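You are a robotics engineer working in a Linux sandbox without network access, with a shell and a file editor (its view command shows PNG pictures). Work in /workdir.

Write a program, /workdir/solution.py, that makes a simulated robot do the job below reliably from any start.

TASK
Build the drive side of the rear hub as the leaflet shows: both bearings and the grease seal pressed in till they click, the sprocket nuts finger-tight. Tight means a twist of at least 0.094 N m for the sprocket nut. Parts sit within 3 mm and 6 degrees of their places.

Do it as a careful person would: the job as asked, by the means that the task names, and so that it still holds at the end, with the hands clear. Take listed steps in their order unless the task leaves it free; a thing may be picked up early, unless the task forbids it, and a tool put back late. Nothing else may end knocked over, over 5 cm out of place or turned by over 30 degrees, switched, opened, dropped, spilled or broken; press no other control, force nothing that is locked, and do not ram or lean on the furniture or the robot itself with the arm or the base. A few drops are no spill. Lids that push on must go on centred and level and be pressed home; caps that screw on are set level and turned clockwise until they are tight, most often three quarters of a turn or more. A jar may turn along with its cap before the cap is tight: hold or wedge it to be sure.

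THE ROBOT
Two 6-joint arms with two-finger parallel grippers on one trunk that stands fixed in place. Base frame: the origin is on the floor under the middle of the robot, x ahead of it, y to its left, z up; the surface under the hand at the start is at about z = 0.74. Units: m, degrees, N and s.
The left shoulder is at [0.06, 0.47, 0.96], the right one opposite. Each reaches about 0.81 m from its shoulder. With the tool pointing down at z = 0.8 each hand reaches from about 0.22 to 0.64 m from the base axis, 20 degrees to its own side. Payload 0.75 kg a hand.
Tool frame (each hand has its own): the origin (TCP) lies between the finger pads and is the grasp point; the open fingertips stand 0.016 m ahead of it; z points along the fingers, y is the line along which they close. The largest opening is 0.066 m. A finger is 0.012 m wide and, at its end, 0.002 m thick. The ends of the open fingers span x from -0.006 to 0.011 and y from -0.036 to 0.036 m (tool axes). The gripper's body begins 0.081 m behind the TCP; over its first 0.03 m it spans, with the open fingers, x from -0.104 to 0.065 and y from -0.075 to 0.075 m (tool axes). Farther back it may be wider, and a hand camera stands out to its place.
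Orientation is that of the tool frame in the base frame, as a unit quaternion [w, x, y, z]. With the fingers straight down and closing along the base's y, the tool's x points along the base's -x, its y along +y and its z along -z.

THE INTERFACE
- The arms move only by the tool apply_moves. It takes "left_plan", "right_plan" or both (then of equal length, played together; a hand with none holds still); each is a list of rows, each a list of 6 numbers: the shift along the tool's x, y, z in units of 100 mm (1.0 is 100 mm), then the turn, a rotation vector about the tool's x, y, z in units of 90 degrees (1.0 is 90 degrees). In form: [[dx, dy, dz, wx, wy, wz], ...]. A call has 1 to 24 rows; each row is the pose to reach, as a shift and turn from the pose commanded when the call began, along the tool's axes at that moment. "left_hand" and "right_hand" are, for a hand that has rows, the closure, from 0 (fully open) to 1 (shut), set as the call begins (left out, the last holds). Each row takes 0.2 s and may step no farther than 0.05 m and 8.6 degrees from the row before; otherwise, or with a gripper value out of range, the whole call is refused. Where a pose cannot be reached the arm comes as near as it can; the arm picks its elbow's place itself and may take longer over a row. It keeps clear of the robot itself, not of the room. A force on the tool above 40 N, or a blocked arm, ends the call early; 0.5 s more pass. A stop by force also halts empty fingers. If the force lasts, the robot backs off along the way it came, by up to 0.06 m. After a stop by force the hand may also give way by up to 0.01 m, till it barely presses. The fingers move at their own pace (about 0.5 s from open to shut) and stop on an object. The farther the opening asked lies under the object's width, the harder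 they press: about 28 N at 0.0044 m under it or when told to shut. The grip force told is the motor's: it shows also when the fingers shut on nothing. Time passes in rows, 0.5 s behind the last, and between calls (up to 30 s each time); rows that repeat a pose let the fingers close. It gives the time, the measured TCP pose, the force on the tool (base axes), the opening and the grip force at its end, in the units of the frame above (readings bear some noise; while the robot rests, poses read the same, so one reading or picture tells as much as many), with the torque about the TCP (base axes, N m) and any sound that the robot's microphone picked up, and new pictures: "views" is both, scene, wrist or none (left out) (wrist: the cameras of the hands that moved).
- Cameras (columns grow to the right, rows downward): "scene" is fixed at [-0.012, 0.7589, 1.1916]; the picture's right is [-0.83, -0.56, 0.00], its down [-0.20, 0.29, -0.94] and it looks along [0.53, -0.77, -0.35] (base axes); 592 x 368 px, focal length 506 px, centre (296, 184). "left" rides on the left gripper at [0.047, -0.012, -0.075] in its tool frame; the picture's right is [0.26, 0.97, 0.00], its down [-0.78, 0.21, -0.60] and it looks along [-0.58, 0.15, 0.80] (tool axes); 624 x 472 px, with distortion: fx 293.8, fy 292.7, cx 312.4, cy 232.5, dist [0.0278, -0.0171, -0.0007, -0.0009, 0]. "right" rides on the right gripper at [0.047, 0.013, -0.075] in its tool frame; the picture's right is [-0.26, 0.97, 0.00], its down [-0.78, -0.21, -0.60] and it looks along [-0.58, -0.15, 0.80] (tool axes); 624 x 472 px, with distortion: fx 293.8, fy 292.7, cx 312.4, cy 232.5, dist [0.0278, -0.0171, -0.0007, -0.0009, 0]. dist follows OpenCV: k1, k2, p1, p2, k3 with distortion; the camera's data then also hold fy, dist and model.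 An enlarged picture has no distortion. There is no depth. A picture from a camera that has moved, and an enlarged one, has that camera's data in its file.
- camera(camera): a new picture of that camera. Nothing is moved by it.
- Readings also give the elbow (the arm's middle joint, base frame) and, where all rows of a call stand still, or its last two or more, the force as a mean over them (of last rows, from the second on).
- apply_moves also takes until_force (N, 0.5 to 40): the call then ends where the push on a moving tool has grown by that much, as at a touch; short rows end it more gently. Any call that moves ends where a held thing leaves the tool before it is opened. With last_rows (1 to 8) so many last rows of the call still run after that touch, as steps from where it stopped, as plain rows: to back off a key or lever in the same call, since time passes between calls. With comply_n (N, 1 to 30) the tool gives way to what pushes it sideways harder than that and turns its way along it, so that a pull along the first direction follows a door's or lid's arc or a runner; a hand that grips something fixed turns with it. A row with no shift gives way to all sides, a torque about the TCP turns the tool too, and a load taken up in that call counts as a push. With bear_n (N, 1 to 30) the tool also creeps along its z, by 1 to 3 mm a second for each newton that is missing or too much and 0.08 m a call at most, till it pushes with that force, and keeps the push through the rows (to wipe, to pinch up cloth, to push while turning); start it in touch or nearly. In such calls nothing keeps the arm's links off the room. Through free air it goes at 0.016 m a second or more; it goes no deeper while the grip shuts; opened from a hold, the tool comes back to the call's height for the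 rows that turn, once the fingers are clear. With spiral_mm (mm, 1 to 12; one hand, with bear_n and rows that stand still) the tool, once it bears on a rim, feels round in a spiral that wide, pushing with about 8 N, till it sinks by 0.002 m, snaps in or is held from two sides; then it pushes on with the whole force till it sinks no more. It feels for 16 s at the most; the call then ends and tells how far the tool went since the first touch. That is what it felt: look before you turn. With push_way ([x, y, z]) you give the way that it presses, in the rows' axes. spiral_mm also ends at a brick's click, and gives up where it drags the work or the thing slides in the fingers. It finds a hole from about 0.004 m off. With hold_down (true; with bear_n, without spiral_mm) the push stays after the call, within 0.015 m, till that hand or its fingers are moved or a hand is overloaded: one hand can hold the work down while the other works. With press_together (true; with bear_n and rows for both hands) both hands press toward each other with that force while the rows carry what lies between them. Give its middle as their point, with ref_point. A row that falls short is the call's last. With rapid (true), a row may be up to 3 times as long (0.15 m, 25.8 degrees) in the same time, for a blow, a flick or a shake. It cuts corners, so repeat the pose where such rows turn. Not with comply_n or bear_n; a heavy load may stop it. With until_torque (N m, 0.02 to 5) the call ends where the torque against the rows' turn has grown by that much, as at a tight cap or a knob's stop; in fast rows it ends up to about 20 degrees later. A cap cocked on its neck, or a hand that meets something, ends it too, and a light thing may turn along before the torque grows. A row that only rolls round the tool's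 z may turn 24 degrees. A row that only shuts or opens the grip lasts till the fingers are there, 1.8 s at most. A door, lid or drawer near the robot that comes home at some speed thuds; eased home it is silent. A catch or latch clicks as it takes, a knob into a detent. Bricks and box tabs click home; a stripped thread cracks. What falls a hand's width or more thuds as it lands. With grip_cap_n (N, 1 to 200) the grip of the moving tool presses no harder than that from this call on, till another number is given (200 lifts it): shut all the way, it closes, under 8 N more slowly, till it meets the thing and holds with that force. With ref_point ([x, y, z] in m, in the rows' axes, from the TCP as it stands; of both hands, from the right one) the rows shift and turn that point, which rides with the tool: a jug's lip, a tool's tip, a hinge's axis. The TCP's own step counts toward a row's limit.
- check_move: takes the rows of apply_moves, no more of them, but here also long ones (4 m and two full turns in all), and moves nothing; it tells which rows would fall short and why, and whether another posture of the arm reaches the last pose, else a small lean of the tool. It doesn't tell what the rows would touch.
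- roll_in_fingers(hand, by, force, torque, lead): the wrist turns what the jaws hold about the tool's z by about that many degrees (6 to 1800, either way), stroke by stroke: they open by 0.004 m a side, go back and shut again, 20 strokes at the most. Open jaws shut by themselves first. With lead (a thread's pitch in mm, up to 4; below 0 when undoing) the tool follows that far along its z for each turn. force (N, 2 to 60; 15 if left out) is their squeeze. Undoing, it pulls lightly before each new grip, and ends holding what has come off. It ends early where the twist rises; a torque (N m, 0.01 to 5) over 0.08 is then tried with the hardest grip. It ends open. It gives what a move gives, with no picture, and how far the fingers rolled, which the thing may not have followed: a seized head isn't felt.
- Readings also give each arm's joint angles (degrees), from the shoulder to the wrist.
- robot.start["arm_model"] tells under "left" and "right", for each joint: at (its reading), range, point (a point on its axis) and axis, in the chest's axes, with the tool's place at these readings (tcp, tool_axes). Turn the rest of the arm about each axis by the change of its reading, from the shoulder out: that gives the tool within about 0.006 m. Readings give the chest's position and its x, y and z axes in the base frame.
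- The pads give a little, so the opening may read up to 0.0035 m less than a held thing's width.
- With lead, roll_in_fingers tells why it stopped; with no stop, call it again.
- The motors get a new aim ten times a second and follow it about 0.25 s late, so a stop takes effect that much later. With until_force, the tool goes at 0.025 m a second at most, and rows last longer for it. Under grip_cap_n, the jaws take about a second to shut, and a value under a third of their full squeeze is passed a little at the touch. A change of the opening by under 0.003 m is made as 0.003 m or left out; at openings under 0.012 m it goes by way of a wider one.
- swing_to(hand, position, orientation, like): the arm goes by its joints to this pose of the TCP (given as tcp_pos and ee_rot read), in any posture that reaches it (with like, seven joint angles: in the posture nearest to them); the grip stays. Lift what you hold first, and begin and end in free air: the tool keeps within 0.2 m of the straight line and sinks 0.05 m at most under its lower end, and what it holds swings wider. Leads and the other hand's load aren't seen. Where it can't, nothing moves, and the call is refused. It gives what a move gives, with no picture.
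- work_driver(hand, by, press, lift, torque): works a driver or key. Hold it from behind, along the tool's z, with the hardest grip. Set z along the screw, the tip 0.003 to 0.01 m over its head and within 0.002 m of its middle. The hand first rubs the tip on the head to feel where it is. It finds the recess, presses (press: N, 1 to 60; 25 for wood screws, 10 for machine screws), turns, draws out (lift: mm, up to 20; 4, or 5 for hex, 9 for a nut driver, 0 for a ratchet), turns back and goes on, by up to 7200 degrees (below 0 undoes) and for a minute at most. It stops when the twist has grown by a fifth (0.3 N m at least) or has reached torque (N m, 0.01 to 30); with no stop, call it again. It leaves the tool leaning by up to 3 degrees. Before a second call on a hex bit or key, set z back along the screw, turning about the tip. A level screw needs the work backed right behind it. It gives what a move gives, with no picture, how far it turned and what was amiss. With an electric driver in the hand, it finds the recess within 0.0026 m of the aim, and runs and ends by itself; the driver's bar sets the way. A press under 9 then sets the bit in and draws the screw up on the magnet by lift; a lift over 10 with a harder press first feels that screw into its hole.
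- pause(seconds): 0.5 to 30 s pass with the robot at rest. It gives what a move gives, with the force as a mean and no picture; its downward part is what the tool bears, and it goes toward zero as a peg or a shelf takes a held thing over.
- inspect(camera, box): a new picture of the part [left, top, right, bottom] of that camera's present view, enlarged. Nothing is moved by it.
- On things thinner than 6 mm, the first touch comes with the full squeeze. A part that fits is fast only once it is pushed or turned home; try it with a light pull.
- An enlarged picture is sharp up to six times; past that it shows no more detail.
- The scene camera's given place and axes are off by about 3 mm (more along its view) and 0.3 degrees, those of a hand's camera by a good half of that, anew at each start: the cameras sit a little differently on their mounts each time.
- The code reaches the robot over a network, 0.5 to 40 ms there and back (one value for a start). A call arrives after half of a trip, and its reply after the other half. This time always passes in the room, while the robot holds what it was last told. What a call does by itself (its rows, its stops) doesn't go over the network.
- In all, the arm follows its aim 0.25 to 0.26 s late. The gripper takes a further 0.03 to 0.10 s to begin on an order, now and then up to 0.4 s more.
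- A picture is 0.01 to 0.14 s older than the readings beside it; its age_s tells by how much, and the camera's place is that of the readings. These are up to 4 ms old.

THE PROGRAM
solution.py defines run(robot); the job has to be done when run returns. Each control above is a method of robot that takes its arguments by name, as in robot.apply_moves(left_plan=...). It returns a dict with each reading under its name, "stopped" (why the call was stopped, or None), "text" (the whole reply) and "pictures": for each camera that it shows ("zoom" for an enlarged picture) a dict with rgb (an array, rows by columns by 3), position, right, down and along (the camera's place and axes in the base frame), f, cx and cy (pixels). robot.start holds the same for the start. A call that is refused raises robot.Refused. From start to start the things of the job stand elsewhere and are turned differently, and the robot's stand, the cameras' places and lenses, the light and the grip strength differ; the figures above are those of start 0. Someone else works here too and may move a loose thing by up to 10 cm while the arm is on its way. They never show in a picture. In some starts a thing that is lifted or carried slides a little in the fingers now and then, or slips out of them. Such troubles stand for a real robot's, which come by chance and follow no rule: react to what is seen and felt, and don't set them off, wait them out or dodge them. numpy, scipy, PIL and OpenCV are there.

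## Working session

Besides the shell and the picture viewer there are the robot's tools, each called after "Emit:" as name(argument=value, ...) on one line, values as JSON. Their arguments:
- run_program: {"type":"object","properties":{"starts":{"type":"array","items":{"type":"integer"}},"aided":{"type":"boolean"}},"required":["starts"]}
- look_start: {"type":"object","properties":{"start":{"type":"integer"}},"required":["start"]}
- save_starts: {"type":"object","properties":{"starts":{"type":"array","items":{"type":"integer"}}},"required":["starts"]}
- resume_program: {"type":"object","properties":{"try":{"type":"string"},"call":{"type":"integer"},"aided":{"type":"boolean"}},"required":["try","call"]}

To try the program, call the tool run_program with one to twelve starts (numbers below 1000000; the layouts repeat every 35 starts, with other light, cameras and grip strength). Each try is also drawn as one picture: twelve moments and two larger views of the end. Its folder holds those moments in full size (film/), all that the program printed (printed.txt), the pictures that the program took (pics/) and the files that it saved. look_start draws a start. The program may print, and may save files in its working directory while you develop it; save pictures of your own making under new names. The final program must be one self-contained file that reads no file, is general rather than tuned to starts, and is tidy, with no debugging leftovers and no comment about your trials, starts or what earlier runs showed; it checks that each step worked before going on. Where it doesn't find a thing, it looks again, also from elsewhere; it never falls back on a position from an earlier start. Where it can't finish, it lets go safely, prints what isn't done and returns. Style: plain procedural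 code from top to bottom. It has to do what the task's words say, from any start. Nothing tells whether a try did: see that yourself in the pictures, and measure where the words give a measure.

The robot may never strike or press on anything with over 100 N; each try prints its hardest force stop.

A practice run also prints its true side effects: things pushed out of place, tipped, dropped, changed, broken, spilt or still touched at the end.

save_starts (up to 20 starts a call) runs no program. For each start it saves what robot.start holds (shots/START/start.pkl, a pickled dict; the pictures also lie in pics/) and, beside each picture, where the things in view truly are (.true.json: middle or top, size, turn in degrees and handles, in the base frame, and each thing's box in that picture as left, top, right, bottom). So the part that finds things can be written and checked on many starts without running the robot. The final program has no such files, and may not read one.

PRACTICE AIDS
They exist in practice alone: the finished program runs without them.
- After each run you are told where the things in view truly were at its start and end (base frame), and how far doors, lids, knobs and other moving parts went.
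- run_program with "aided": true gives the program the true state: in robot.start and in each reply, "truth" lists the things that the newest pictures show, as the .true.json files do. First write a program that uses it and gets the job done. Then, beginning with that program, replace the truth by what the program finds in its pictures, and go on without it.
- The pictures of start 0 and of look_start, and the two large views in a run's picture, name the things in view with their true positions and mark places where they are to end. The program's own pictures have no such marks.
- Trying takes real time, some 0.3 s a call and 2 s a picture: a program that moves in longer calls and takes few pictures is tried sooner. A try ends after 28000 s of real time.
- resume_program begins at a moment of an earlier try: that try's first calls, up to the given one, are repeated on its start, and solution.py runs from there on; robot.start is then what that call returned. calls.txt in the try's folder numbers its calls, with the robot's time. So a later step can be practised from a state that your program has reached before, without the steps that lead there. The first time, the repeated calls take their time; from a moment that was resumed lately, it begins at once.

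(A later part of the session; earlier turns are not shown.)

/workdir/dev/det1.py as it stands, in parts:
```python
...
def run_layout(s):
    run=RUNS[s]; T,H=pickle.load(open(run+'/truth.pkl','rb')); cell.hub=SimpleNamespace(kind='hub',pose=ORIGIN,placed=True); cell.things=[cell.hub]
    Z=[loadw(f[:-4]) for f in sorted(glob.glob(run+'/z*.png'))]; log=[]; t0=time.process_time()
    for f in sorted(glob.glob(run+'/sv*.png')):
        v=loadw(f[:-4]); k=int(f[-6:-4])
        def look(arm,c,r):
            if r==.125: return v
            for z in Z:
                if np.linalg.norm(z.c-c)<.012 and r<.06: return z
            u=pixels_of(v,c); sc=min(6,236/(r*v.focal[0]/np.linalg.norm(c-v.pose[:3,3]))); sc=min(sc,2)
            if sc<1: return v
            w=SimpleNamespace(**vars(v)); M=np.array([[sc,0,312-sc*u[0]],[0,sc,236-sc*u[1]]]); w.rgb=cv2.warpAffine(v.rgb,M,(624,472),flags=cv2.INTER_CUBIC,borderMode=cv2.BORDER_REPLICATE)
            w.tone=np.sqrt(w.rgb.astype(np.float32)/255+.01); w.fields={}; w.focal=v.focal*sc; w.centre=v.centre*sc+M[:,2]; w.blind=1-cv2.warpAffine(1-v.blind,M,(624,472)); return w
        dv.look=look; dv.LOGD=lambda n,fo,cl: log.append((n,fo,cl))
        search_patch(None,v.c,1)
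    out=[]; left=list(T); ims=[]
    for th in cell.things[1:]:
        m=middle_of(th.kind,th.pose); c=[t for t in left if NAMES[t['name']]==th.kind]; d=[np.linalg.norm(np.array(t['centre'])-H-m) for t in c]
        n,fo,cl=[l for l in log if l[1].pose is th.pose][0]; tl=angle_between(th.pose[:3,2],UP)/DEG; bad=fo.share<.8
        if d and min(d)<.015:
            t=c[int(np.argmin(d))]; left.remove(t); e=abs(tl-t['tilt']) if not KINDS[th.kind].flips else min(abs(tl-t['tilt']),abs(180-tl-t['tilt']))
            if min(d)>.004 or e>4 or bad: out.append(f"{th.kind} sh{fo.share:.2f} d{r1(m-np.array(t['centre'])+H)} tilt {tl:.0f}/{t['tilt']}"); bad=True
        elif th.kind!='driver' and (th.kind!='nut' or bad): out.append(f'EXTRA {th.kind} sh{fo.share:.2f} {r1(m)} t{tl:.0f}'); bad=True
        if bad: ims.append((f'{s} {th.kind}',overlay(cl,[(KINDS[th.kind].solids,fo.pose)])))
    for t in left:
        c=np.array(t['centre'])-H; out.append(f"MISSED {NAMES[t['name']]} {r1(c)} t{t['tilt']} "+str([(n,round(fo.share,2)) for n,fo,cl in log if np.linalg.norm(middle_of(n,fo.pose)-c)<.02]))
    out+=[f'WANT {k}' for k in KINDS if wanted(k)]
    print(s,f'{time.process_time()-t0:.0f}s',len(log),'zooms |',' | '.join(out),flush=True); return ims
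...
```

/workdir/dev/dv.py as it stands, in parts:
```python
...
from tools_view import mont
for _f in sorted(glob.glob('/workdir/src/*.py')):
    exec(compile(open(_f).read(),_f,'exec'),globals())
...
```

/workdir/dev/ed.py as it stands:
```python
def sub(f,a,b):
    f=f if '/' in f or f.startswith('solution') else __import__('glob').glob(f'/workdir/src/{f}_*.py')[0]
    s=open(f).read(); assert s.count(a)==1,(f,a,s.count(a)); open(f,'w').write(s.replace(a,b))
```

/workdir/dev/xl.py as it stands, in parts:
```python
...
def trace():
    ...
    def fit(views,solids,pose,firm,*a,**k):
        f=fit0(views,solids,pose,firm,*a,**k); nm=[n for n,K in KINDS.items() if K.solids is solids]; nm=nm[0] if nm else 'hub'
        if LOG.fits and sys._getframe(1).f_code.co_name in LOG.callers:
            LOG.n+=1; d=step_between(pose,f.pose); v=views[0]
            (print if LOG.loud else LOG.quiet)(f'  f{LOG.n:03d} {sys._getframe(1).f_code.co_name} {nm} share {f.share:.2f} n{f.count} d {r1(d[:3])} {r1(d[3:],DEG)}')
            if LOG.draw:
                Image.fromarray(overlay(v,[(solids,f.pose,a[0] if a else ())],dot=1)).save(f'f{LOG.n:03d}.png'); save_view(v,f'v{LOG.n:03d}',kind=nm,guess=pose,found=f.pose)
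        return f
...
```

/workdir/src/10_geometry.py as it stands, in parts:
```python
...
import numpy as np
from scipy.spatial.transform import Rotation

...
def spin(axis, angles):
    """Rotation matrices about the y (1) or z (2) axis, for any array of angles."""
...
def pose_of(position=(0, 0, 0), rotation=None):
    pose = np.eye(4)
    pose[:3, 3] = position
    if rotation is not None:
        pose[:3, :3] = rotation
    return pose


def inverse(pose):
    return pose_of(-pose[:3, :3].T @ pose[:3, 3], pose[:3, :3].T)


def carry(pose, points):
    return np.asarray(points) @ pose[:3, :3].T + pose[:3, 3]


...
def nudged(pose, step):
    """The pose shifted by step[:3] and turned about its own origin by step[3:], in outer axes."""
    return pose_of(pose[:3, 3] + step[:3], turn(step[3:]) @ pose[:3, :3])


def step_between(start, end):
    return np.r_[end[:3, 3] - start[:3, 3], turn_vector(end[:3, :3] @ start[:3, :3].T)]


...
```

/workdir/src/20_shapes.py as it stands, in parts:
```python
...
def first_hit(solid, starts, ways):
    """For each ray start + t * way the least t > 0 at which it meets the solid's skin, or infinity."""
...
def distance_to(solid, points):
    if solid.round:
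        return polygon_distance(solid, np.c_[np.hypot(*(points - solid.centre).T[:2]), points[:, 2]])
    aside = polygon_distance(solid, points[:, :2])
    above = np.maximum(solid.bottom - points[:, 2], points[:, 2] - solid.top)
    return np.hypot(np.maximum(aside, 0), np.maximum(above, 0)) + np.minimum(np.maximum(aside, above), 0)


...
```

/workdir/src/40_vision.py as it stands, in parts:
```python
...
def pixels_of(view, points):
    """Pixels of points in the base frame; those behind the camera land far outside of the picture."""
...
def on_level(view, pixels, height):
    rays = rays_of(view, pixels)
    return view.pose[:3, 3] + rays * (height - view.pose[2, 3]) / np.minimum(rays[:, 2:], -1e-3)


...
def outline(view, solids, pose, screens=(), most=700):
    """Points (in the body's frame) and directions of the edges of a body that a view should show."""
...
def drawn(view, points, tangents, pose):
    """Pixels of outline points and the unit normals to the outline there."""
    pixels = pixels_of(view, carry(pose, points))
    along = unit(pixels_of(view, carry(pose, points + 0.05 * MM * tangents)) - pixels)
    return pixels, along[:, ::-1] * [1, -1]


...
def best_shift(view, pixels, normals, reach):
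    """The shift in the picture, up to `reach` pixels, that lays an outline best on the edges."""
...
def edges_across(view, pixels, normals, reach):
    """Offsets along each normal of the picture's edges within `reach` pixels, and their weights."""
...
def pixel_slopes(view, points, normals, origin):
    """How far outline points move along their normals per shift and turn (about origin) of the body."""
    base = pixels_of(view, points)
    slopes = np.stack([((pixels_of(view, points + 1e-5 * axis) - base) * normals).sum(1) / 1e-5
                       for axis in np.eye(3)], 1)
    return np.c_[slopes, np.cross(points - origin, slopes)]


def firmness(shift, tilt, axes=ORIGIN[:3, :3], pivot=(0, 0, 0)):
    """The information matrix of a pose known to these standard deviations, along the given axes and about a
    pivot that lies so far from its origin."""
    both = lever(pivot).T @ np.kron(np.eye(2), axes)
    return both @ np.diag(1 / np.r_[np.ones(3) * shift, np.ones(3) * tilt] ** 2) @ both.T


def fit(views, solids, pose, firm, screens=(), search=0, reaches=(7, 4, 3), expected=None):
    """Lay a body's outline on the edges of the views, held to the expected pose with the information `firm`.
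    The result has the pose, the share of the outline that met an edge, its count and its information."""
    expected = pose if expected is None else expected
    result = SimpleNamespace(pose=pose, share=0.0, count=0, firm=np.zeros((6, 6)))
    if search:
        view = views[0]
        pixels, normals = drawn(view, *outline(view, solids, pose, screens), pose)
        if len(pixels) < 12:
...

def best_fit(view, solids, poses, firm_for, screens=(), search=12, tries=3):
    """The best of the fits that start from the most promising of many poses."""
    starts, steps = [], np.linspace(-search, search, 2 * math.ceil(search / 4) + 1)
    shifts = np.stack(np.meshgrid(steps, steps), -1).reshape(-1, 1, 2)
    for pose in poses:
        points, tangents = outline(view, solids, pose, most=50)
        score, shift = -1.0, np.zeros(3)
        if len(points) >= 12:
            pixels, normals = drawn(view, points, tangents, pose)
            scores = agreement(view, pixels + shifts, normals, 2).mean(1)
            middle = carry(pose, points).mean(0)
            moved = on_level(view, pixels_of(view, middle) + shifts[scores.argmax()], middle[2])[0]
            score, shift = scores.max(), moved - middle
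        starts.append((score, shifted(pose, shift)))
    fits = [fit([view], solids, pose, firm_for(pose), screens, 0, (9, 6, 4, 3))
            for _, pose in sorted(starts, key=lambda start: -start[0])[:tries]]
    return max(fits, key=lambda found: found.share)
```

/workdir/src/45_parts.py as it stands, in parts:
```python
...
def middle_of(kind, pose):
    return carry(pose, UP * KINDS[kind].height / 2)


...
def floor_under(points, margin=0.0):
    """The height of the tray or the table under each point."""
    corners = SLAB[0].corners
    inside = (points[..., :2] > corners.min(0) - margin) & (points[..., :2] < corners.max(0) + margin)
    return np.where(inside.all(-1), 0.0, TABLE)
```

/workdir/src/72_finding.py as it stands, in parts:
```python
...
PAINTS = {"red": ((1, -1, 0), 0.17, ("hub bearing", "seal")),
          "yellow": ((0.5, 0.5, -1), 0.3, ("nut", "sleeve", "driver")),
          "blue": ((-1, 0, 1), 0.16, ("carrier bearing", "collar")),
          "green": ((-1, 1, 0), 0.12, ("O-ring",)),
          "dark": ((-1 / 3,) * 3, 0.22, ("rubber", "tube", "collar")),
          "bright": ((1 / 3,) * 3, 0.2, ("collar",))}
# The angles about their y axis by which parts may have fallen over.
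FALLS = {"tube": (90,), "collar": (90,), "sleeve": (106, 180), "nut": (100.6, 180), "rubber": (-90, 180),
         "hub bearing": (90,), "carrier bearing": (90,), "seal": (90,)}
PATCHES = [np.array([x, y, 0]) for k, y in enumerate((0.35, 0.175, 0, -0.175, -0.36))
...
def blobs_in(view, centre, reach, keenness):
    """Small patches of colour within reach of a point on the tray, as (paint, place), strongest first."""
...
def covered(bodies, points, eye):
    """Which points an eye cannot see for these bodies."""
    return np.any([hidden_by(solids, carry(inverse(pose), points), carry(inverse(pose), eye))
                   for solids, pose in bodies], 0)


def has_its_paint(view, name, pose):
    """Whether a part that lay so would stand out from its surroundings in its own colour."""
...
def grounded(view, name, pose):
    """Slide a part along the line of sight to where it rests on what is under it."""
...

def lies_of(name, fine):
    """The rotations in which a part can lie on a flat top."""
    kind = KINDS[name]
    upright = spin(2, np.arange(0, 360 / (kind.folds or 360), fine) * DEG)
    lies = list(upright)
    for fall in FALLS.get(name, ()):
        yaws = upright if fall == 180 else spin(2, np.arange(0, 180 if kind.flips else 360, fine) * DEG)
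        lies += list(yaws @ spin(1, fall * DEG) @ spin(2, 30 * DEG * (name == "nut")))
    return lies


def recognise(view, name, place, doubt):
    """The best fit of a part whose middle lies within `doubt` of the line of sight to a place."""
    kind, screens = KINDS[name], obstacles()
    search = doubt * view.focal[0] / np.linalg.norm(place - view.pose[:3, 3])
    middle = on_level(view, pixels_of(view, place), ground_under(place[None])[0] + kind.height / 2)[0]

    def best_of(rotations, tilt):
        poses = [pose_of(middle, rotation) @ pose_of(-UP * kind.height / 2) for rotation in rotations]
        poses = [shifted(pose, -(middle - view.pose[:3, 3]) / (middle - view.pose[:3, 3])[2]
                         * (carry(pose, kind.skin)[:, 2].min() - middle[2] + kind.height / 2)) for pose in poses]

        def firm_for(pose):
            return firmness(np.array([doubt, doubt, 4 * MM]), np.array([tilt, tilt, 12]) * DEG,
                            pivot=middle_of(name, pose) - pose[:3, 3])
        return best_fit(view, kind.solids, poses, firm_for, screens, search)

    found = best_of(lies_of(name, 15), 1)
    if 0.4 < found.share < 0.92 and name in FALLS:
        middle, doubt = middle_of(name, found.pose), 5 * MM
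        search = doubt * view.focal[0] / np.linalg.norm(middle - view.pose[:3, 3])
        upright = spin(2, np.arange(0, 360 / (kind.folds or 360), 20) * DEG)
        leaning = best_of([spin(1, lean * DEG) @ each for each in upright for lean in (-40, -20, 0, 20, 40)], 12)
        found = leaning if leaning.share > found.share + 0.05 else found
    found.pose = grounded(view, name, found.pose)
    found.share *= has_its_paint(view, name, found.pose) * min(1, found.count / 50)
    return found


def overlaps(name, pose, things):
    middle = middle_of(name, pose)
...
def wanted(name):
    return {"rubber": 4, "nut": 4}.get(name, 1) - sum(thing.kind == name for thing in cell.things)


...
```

View /workdir/pics/m.png

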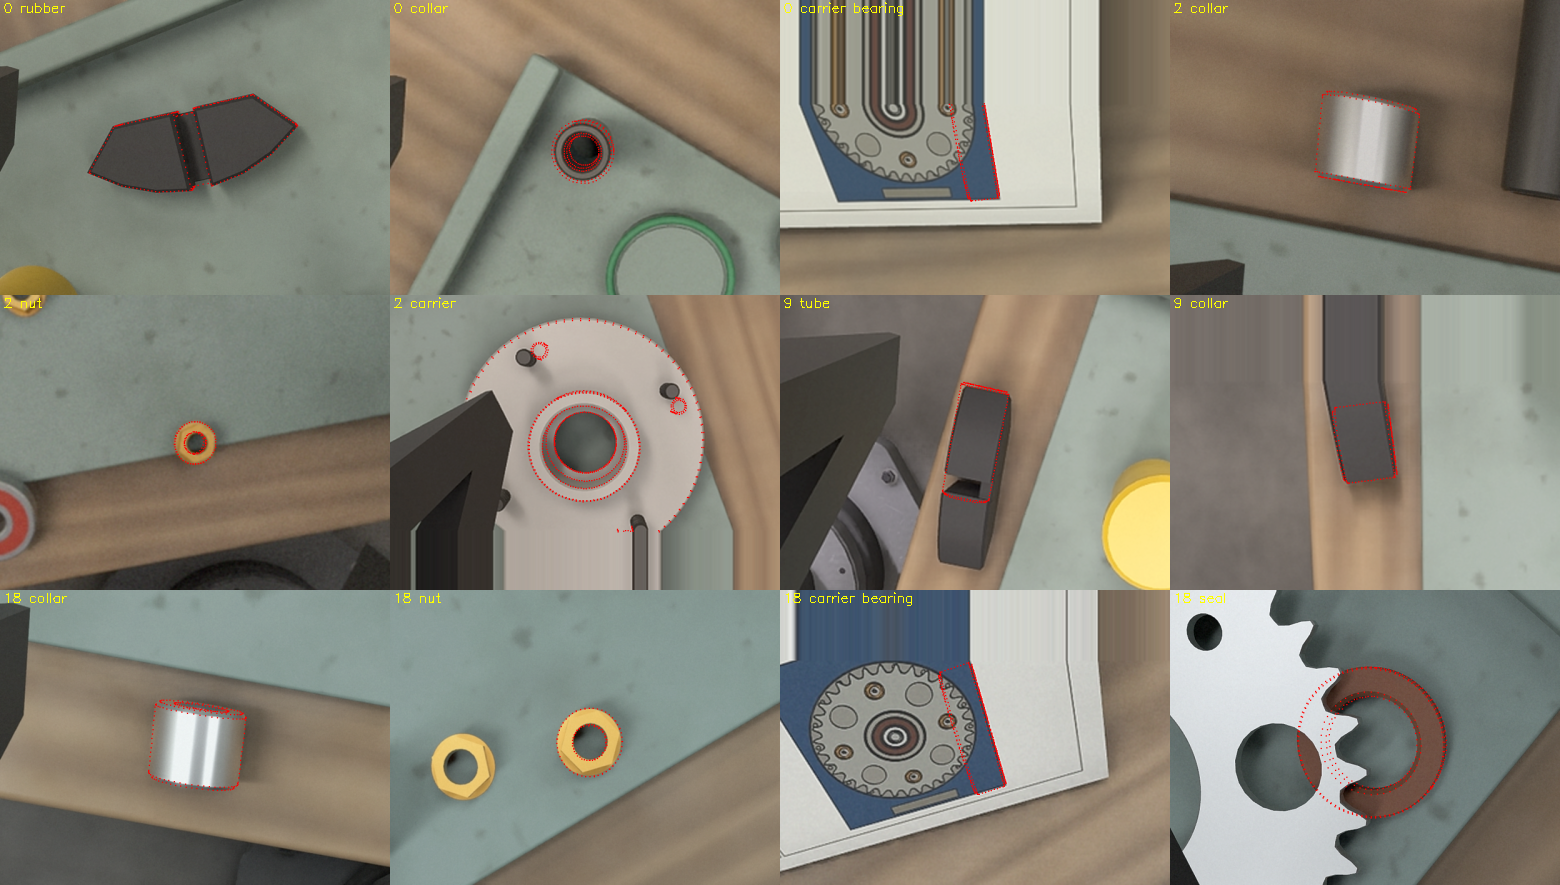

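```bash
cd /workdir; python3 - <<'E'
import sys,re,glob; sys.path.insert(0,'dev')
from ed import sub
s=open('src/40_vision.py').read()
a=s.index('def fit(views'); b=s.index('def best_fit')
s=s[:a]+'''def fit(view, solids, pose, firm, screens=(), search=0, reaches=(9, 6, 4, 3)):
    """Lay a body's outline on the edges of a view, held to the expected pose with the information `firm`. The
    result has the pose, the share of the outline that met an edge, its count of points, its information, and as
    its evidence the length of outline that met an edge less that which didn't."""
    expected = pose
    result = SimpleNamespace(pose=pose, share=0.0, count=0, firm=np.zeros((6, 6)), evidence=-1.0)
    for reach in ((0,) if search else ()) + tuple(reaches):
        points, tangents = outline(view, solids, pose, screens)
        if len(points) < 12:
            return result
        pixels, normals = drawn(view, points, tangents, pose)
        slopes = pixel_slopes(view, carry(pose, points), normals, pose[:3, 3])
        if not reach:
            shift = best_shift(view, pixels, normals, search)
            pose = nudged(pose, np.linalg.solve(slopes.T @ slopes + 0.05 * firm, slopes.T @ (normals @ shift)))
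            continue
        where, weight = edges_across(view, pixels, normals, reach)
        trust, step, pull = min(1.0, 60 / len(slopes)), np.zeros(6), step_between(pose, expected)
        for width in np.geomspace(reach / 2.2, max(0.7, reach / 6), 8):
            miss = where - (slopes @ step)[:, None]
            vote = weight * np.exp(-0.5 * (miss / width) ** 2)
            vote /= vote.sum(1, keepdims=True) + 0.15
            seen = slopes.T * vote.sum(1) @ slopes * trust / width ** 2
            step = np.linalg.solve(seen + firm, slopes.T @ (vote * where).sum(1) * trust / width ** 2 + firm @ pull)
        pose = nudged(pose, step)
        met = (weight * (np.abs(where - (slopes @ step)[:, None]) < 1.3)).max(1) > 0.1
        result = SimpleNamespace(pose=pose, share=float(met.mean()), count=len(met), firm=seen, evidence=-1.0)
    flat = pixels * np.linalg.norm(pose[:3, 3] - view.pose[:3, 3]) / view.focal
    lengths = np.minimum(KDTree(flat).query(flat, 3)[0][:, 1:].mean(1), 4 * MM)
    result.evidence = float(lengths @ np.where(met, 1, -1))
    return result


'''+s[b:]
s=s.replace('fits = [fit([view], solids, pose, firm_for(pose), screens, 0, (9, 6, 4, 3))\n            for _, pose in','fits = [fit(view, solids, pose, firm_for(pose), screens)\n            for _, pose in')
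s=s.replace('''search=12, tries=3):''','''search=12, tries=3, detail=50):''').replace('outline(view, solids, pose, most=50)','outline(view, solids, pose, most=detail)')
s=s.replace('return max(fits, key=lambda found: found.share)','return max(fits, key=lambda found: found.evidence)')
open('src/40_vision.py','w').write(s)
for f in glob.glob('src/*.py'):
    s=open(f).read(); open(f,'w').write(s.replace('fit([view], ','fit(view, '))
sub('10','from scipy.spatial.transform','from scipy.spatial import KDTree\nfrom scipy.spatial.transform')
sub('dev/xl.py','v=views[0]','v=views')
s=open('src/72_finding.py').read()
s=s[:s.index('def lies_of')]+'''def lies_of(name, fine):
    """The rotations in which a part can lie on a flat top, for each side that it can lie on."""
    kind = KINDS[name]
    upright = spin(2, np.arange(0, 360 / kind.folds, fine) * DEG if kind.folds else [0.0])
    anyhow = spin(2, np.arange(0, 180 if kind.flips else 360, fine) * DEG)
    return [upright] + [(upright if fall == 180 else anyhow) @ spin(1, fall * DEG) @ spin(2, 30 * DEG * (name == "nut"))
                        for fall in FALLS.get(name, ())]


def recognise(view, name, place, doubt):
    """The best fit of a part that rests at the height of a place, its middle within `doubt` of the sight line to it."""
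    kind, screens, eye = KINDS[name], obstacles(), view.pose[:3, 3]
    scale = view.focal[0] / np.linalg.norm(place - eye)

    def best_of(rotations, towards, reach, tilt):
        poses = []
        for rotation in rotations:
            height = -((kind.skin - UP * kind.height / 2) @ rotation[2]).min()
            middle = on_level(view, pixels_of(view, towards), place[2] + height)[0]
            poses.append(pose_of(middle, rotation) @ pose_of(-UP * kind.height / 2))

        def firm_for(pose):
            return firmness(np.array([8, 8, 4]) * MM, np.array([tilt, tilt, 12]) * DEG,
                            pivot=middle_of(name, pose) - pose[:3, 3])
        return best_fit(view, kind.solids, poses, firm_for, screens, reach * scale, 2, 50 if reach > 5 * MM else 150)

    fine = 12 if name in FALLS or doubt > 5 * MM else 3
    found = max((best_of(lies, place, doubt, 1) for lies in lies_of(name, fine)), key=lambda each: each.evidence)
    if 0.3 < found.share < 0.92 and kind.reach < 50 * MM:
        leans = [spin(1, lean * DEG) @ upright for upright in lies_of(name, 20)[0] for lean in (-40, -20, 0, 20, 40)]
        leaning = best_of(leans, middle_of(name, found.pose), 5 * MM, 12)
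        found = leaning if leaning.evidence > found.evidence + 0.15 * abs(found.evidence) else found
    found.kind, found.pose, found.placed = name, grounded(view, name, found.pose), False
    if found.count < 40 or not has_its_paint(view, name, found.pose):
        found.share, found.evidence = 0.0, -1.0
    return found


def overlaps(thing, others):
    """Whether a part would take up the room of one of some others."""
    points = carry(thing.pose, KINDS[thing.kind].skin)
    return any(np.linalg.norm(middle_of(thing.kind, thing.pose) - middle_of(other.kind, other.pose)) < 8 * MM
               or min(distance_to(solid, carry(inverse(other.pose), points)).min()
                      for solid in KINDS[other.kind].solids) < -3 * MM for other in others)


def missing():
    """The kinds of which not every part is known."""
    return [name for name in KINDS if sum(thing.kind == name for thing in cell.things) < {"rubber": 4, "nut": 4}.get(name, 1)]


def sight_onto(view, place):
    """Where the line of sight to a place meets the table, the tray or a known thing, and whether it is a thing."""
    eye = view.pose[:3, 3]
    way = on_level(view, pixels_of(view, place), floor_under(place))[0] - eye
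    hits = [first_hit(solid, carry(inverse(pose), eye[None]), (way @ pose[:3, :3])[None])[0]
            for solids, pose in obstacles() for solid in solids]
    return eye + way * min(1.0, *hits), min(hits[len(TRAY + PROPS):]) < 1


def search_patch(arm, centre, hopes, keenness):
    """Add to the hopes what looks like a missing part round a point. A keen search also looks on top of things."""
    view = look(arm, centre, 0.125)
    hunches = [(("sprocket", "carrier"), centre + UP * lift * MM, 90 * MM) for lift in (10, 0)]
    hunches += [(PAINTS[paint][2], place, 0.0) for paint, place in blobs_in(view, centre, 0.1, keenness)]
    for names, place, doubt in hunches:
        if not doubt:
            sure = [(KINDS[hope.kind].solids, hope.pose) for hope in hopes if hope.share > 0.85]
            place, on_thing = sight_onto(view, place)
            if on_thing and keenness == 1 or sure and covered(sure, place[None], view.pose[:3, 3])[0]:
                continue
        fits = [recognise(view, name, place, doubt or 0.9 * KINDS[name].reach) for name in names if name in missing()]
        rough = max(fits, key=lambda found: found.evidence, default=None)
        if not rough or rough.share < 0.45 or overlaps(rough, cell.things + [hope for hope in hopes if hope.share > 0.85]):
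            continue
        middle, reach = middle_of(rough.kind, rough.pose), KINDS[rough.kind].reach
        close = look(arm, middle, reach + 12 * MM)
        under = on_level(close, pixels_of(close, middle), carry(rough.pose, KINDS[rough.kind].skin)[:, 2].min())[0]
        rivals = [name for name in set(KINDS) - {"hub"} if name in names or 0.7 < KINDS[name].reach / reach < 1.4]
        found = max((recognise(close, name, under, 4 * MM) for name in sorted(rivals)), key=lambda each: each.evidence)
        LOGD(rough, found, close)
        if found.share > 0.62 and not overlaps(found, cell.things):
            certain = found.share > 0.8 and reach > 50 * MM and found.kind in missing()
            (cell.things if certain else hopes).append(found)


def adopt(hopes, least):
    """Take the likeliest of the hopes for the missing parts."""
    distinct = []
    for hope in sorted(hopes, key=lambda each: -each.evidence):
        if not overlaps(hope, distinct + cell.things):
            distinct.append(hope)
    for hope in sorted(distinct, key=lambda each: -each.share):
        if hope.share > least and hope.kind in missing():
            cell.things.append(hope)
'''
s=s.replace('''"nut": (100.6, 180), "rubber": (-90, 180),
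         "hub bearing": (90,), "carrier bearing": (90,), "seal": (90,)}''','''"nut": (100.6, 180), "rubber": (-90, 180)}''')
open('src/72_finding.py','w').write(s)
sub('dev/det1.py',"log=[];","log=[]; hopes=[];")
sub('dev/det1.py',"lambda n,fo,cl: log.append((n,fo,cl))","lambda ro,fo,cl: log.append((fo.kind,fo,cl))")
sub('dev/det1.py',"search_patch(None,v.c,1)\n","search_patch(None,v.c,hopes,1)\n    adopt(hopes,.62)\n")
sub('dev/det1.py',"for k in KINDS if wanted(k)]","for k in missing()]")
sub('dev/det1.py',"if np.linalg.norm(z.c-c)<.012 and r<.06: return z","if np.linalg.norm(z.c-c)<.012 and r<.06 and z.sv==k: return z")
sub('dev/det1.py',"w.blind=1-cv2.warpAffine(1-v.blind,M,(624,472))","w.blind=1-cv2.erode(cv2.warpAffine(1-v.blind,M,(624,472)),np.ones((5,5)))")
E
cd dev; export OMP_NUM_THREADS=1 OPENBLAS_NUM_THREADS=1; time python3 det1.py 0 2 9 18
```

```text
0 182s 73 zooms | MISSED sprocket [-107.0, -270.0, 13.0] t0 [('collar', 0.35), ('tube', 0.4), ('tube', 0.37)] | WANT sprocket
2 187s 75 zooms | collar sh0.77 d[0.8, 0.2, 0.2] tilt 89/90 | EXTRA nut sh0.72 [-187.0, -23.8, 5.1] t2 | MISSED sprocket [-107.0, -270.0, 13.0] t0 [('tube', 0.37), ('collar', 0.5), ('collar', 0.44), ('rubber', 0.18)] | WANT sprocket
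9 187s 75 zooms | MISSED sprocket [-107.0, -270.0, 13.0] t0 [('collar', 0.28), ('collar', 0.05), ('collar', 0.44), ('rubber', 0.17), ('collar', 0.46), ('collar', 0.44)] | MISSED nut [135.0, 12.0, -3.0] t90 [('nut', 0.56)] | MISSED nut [-203.0, -9.0, -3.0] t90 [('collar', 0.58), ('nut', 0.49), ('collar', 0.57)] | WANT sprocket | WANT nut
18 188s 75 zooms | nut sh0.80 d[-0.1, -0.4, 0.0] tilt 0/0 | collar sh0.79 d[-0.5, 0.2, 0.0] tilt 90/90 | seal sh0.74 d[-0.3, 0.3, 0.0] tilt 0/0 | MISSED sprocket [-107.0, -270.0, 13.0] t0 [('collar', 0.51)] | WANT sprocket
real	6m18.850s
user	12m20.532s
sys	0m5.129s
```

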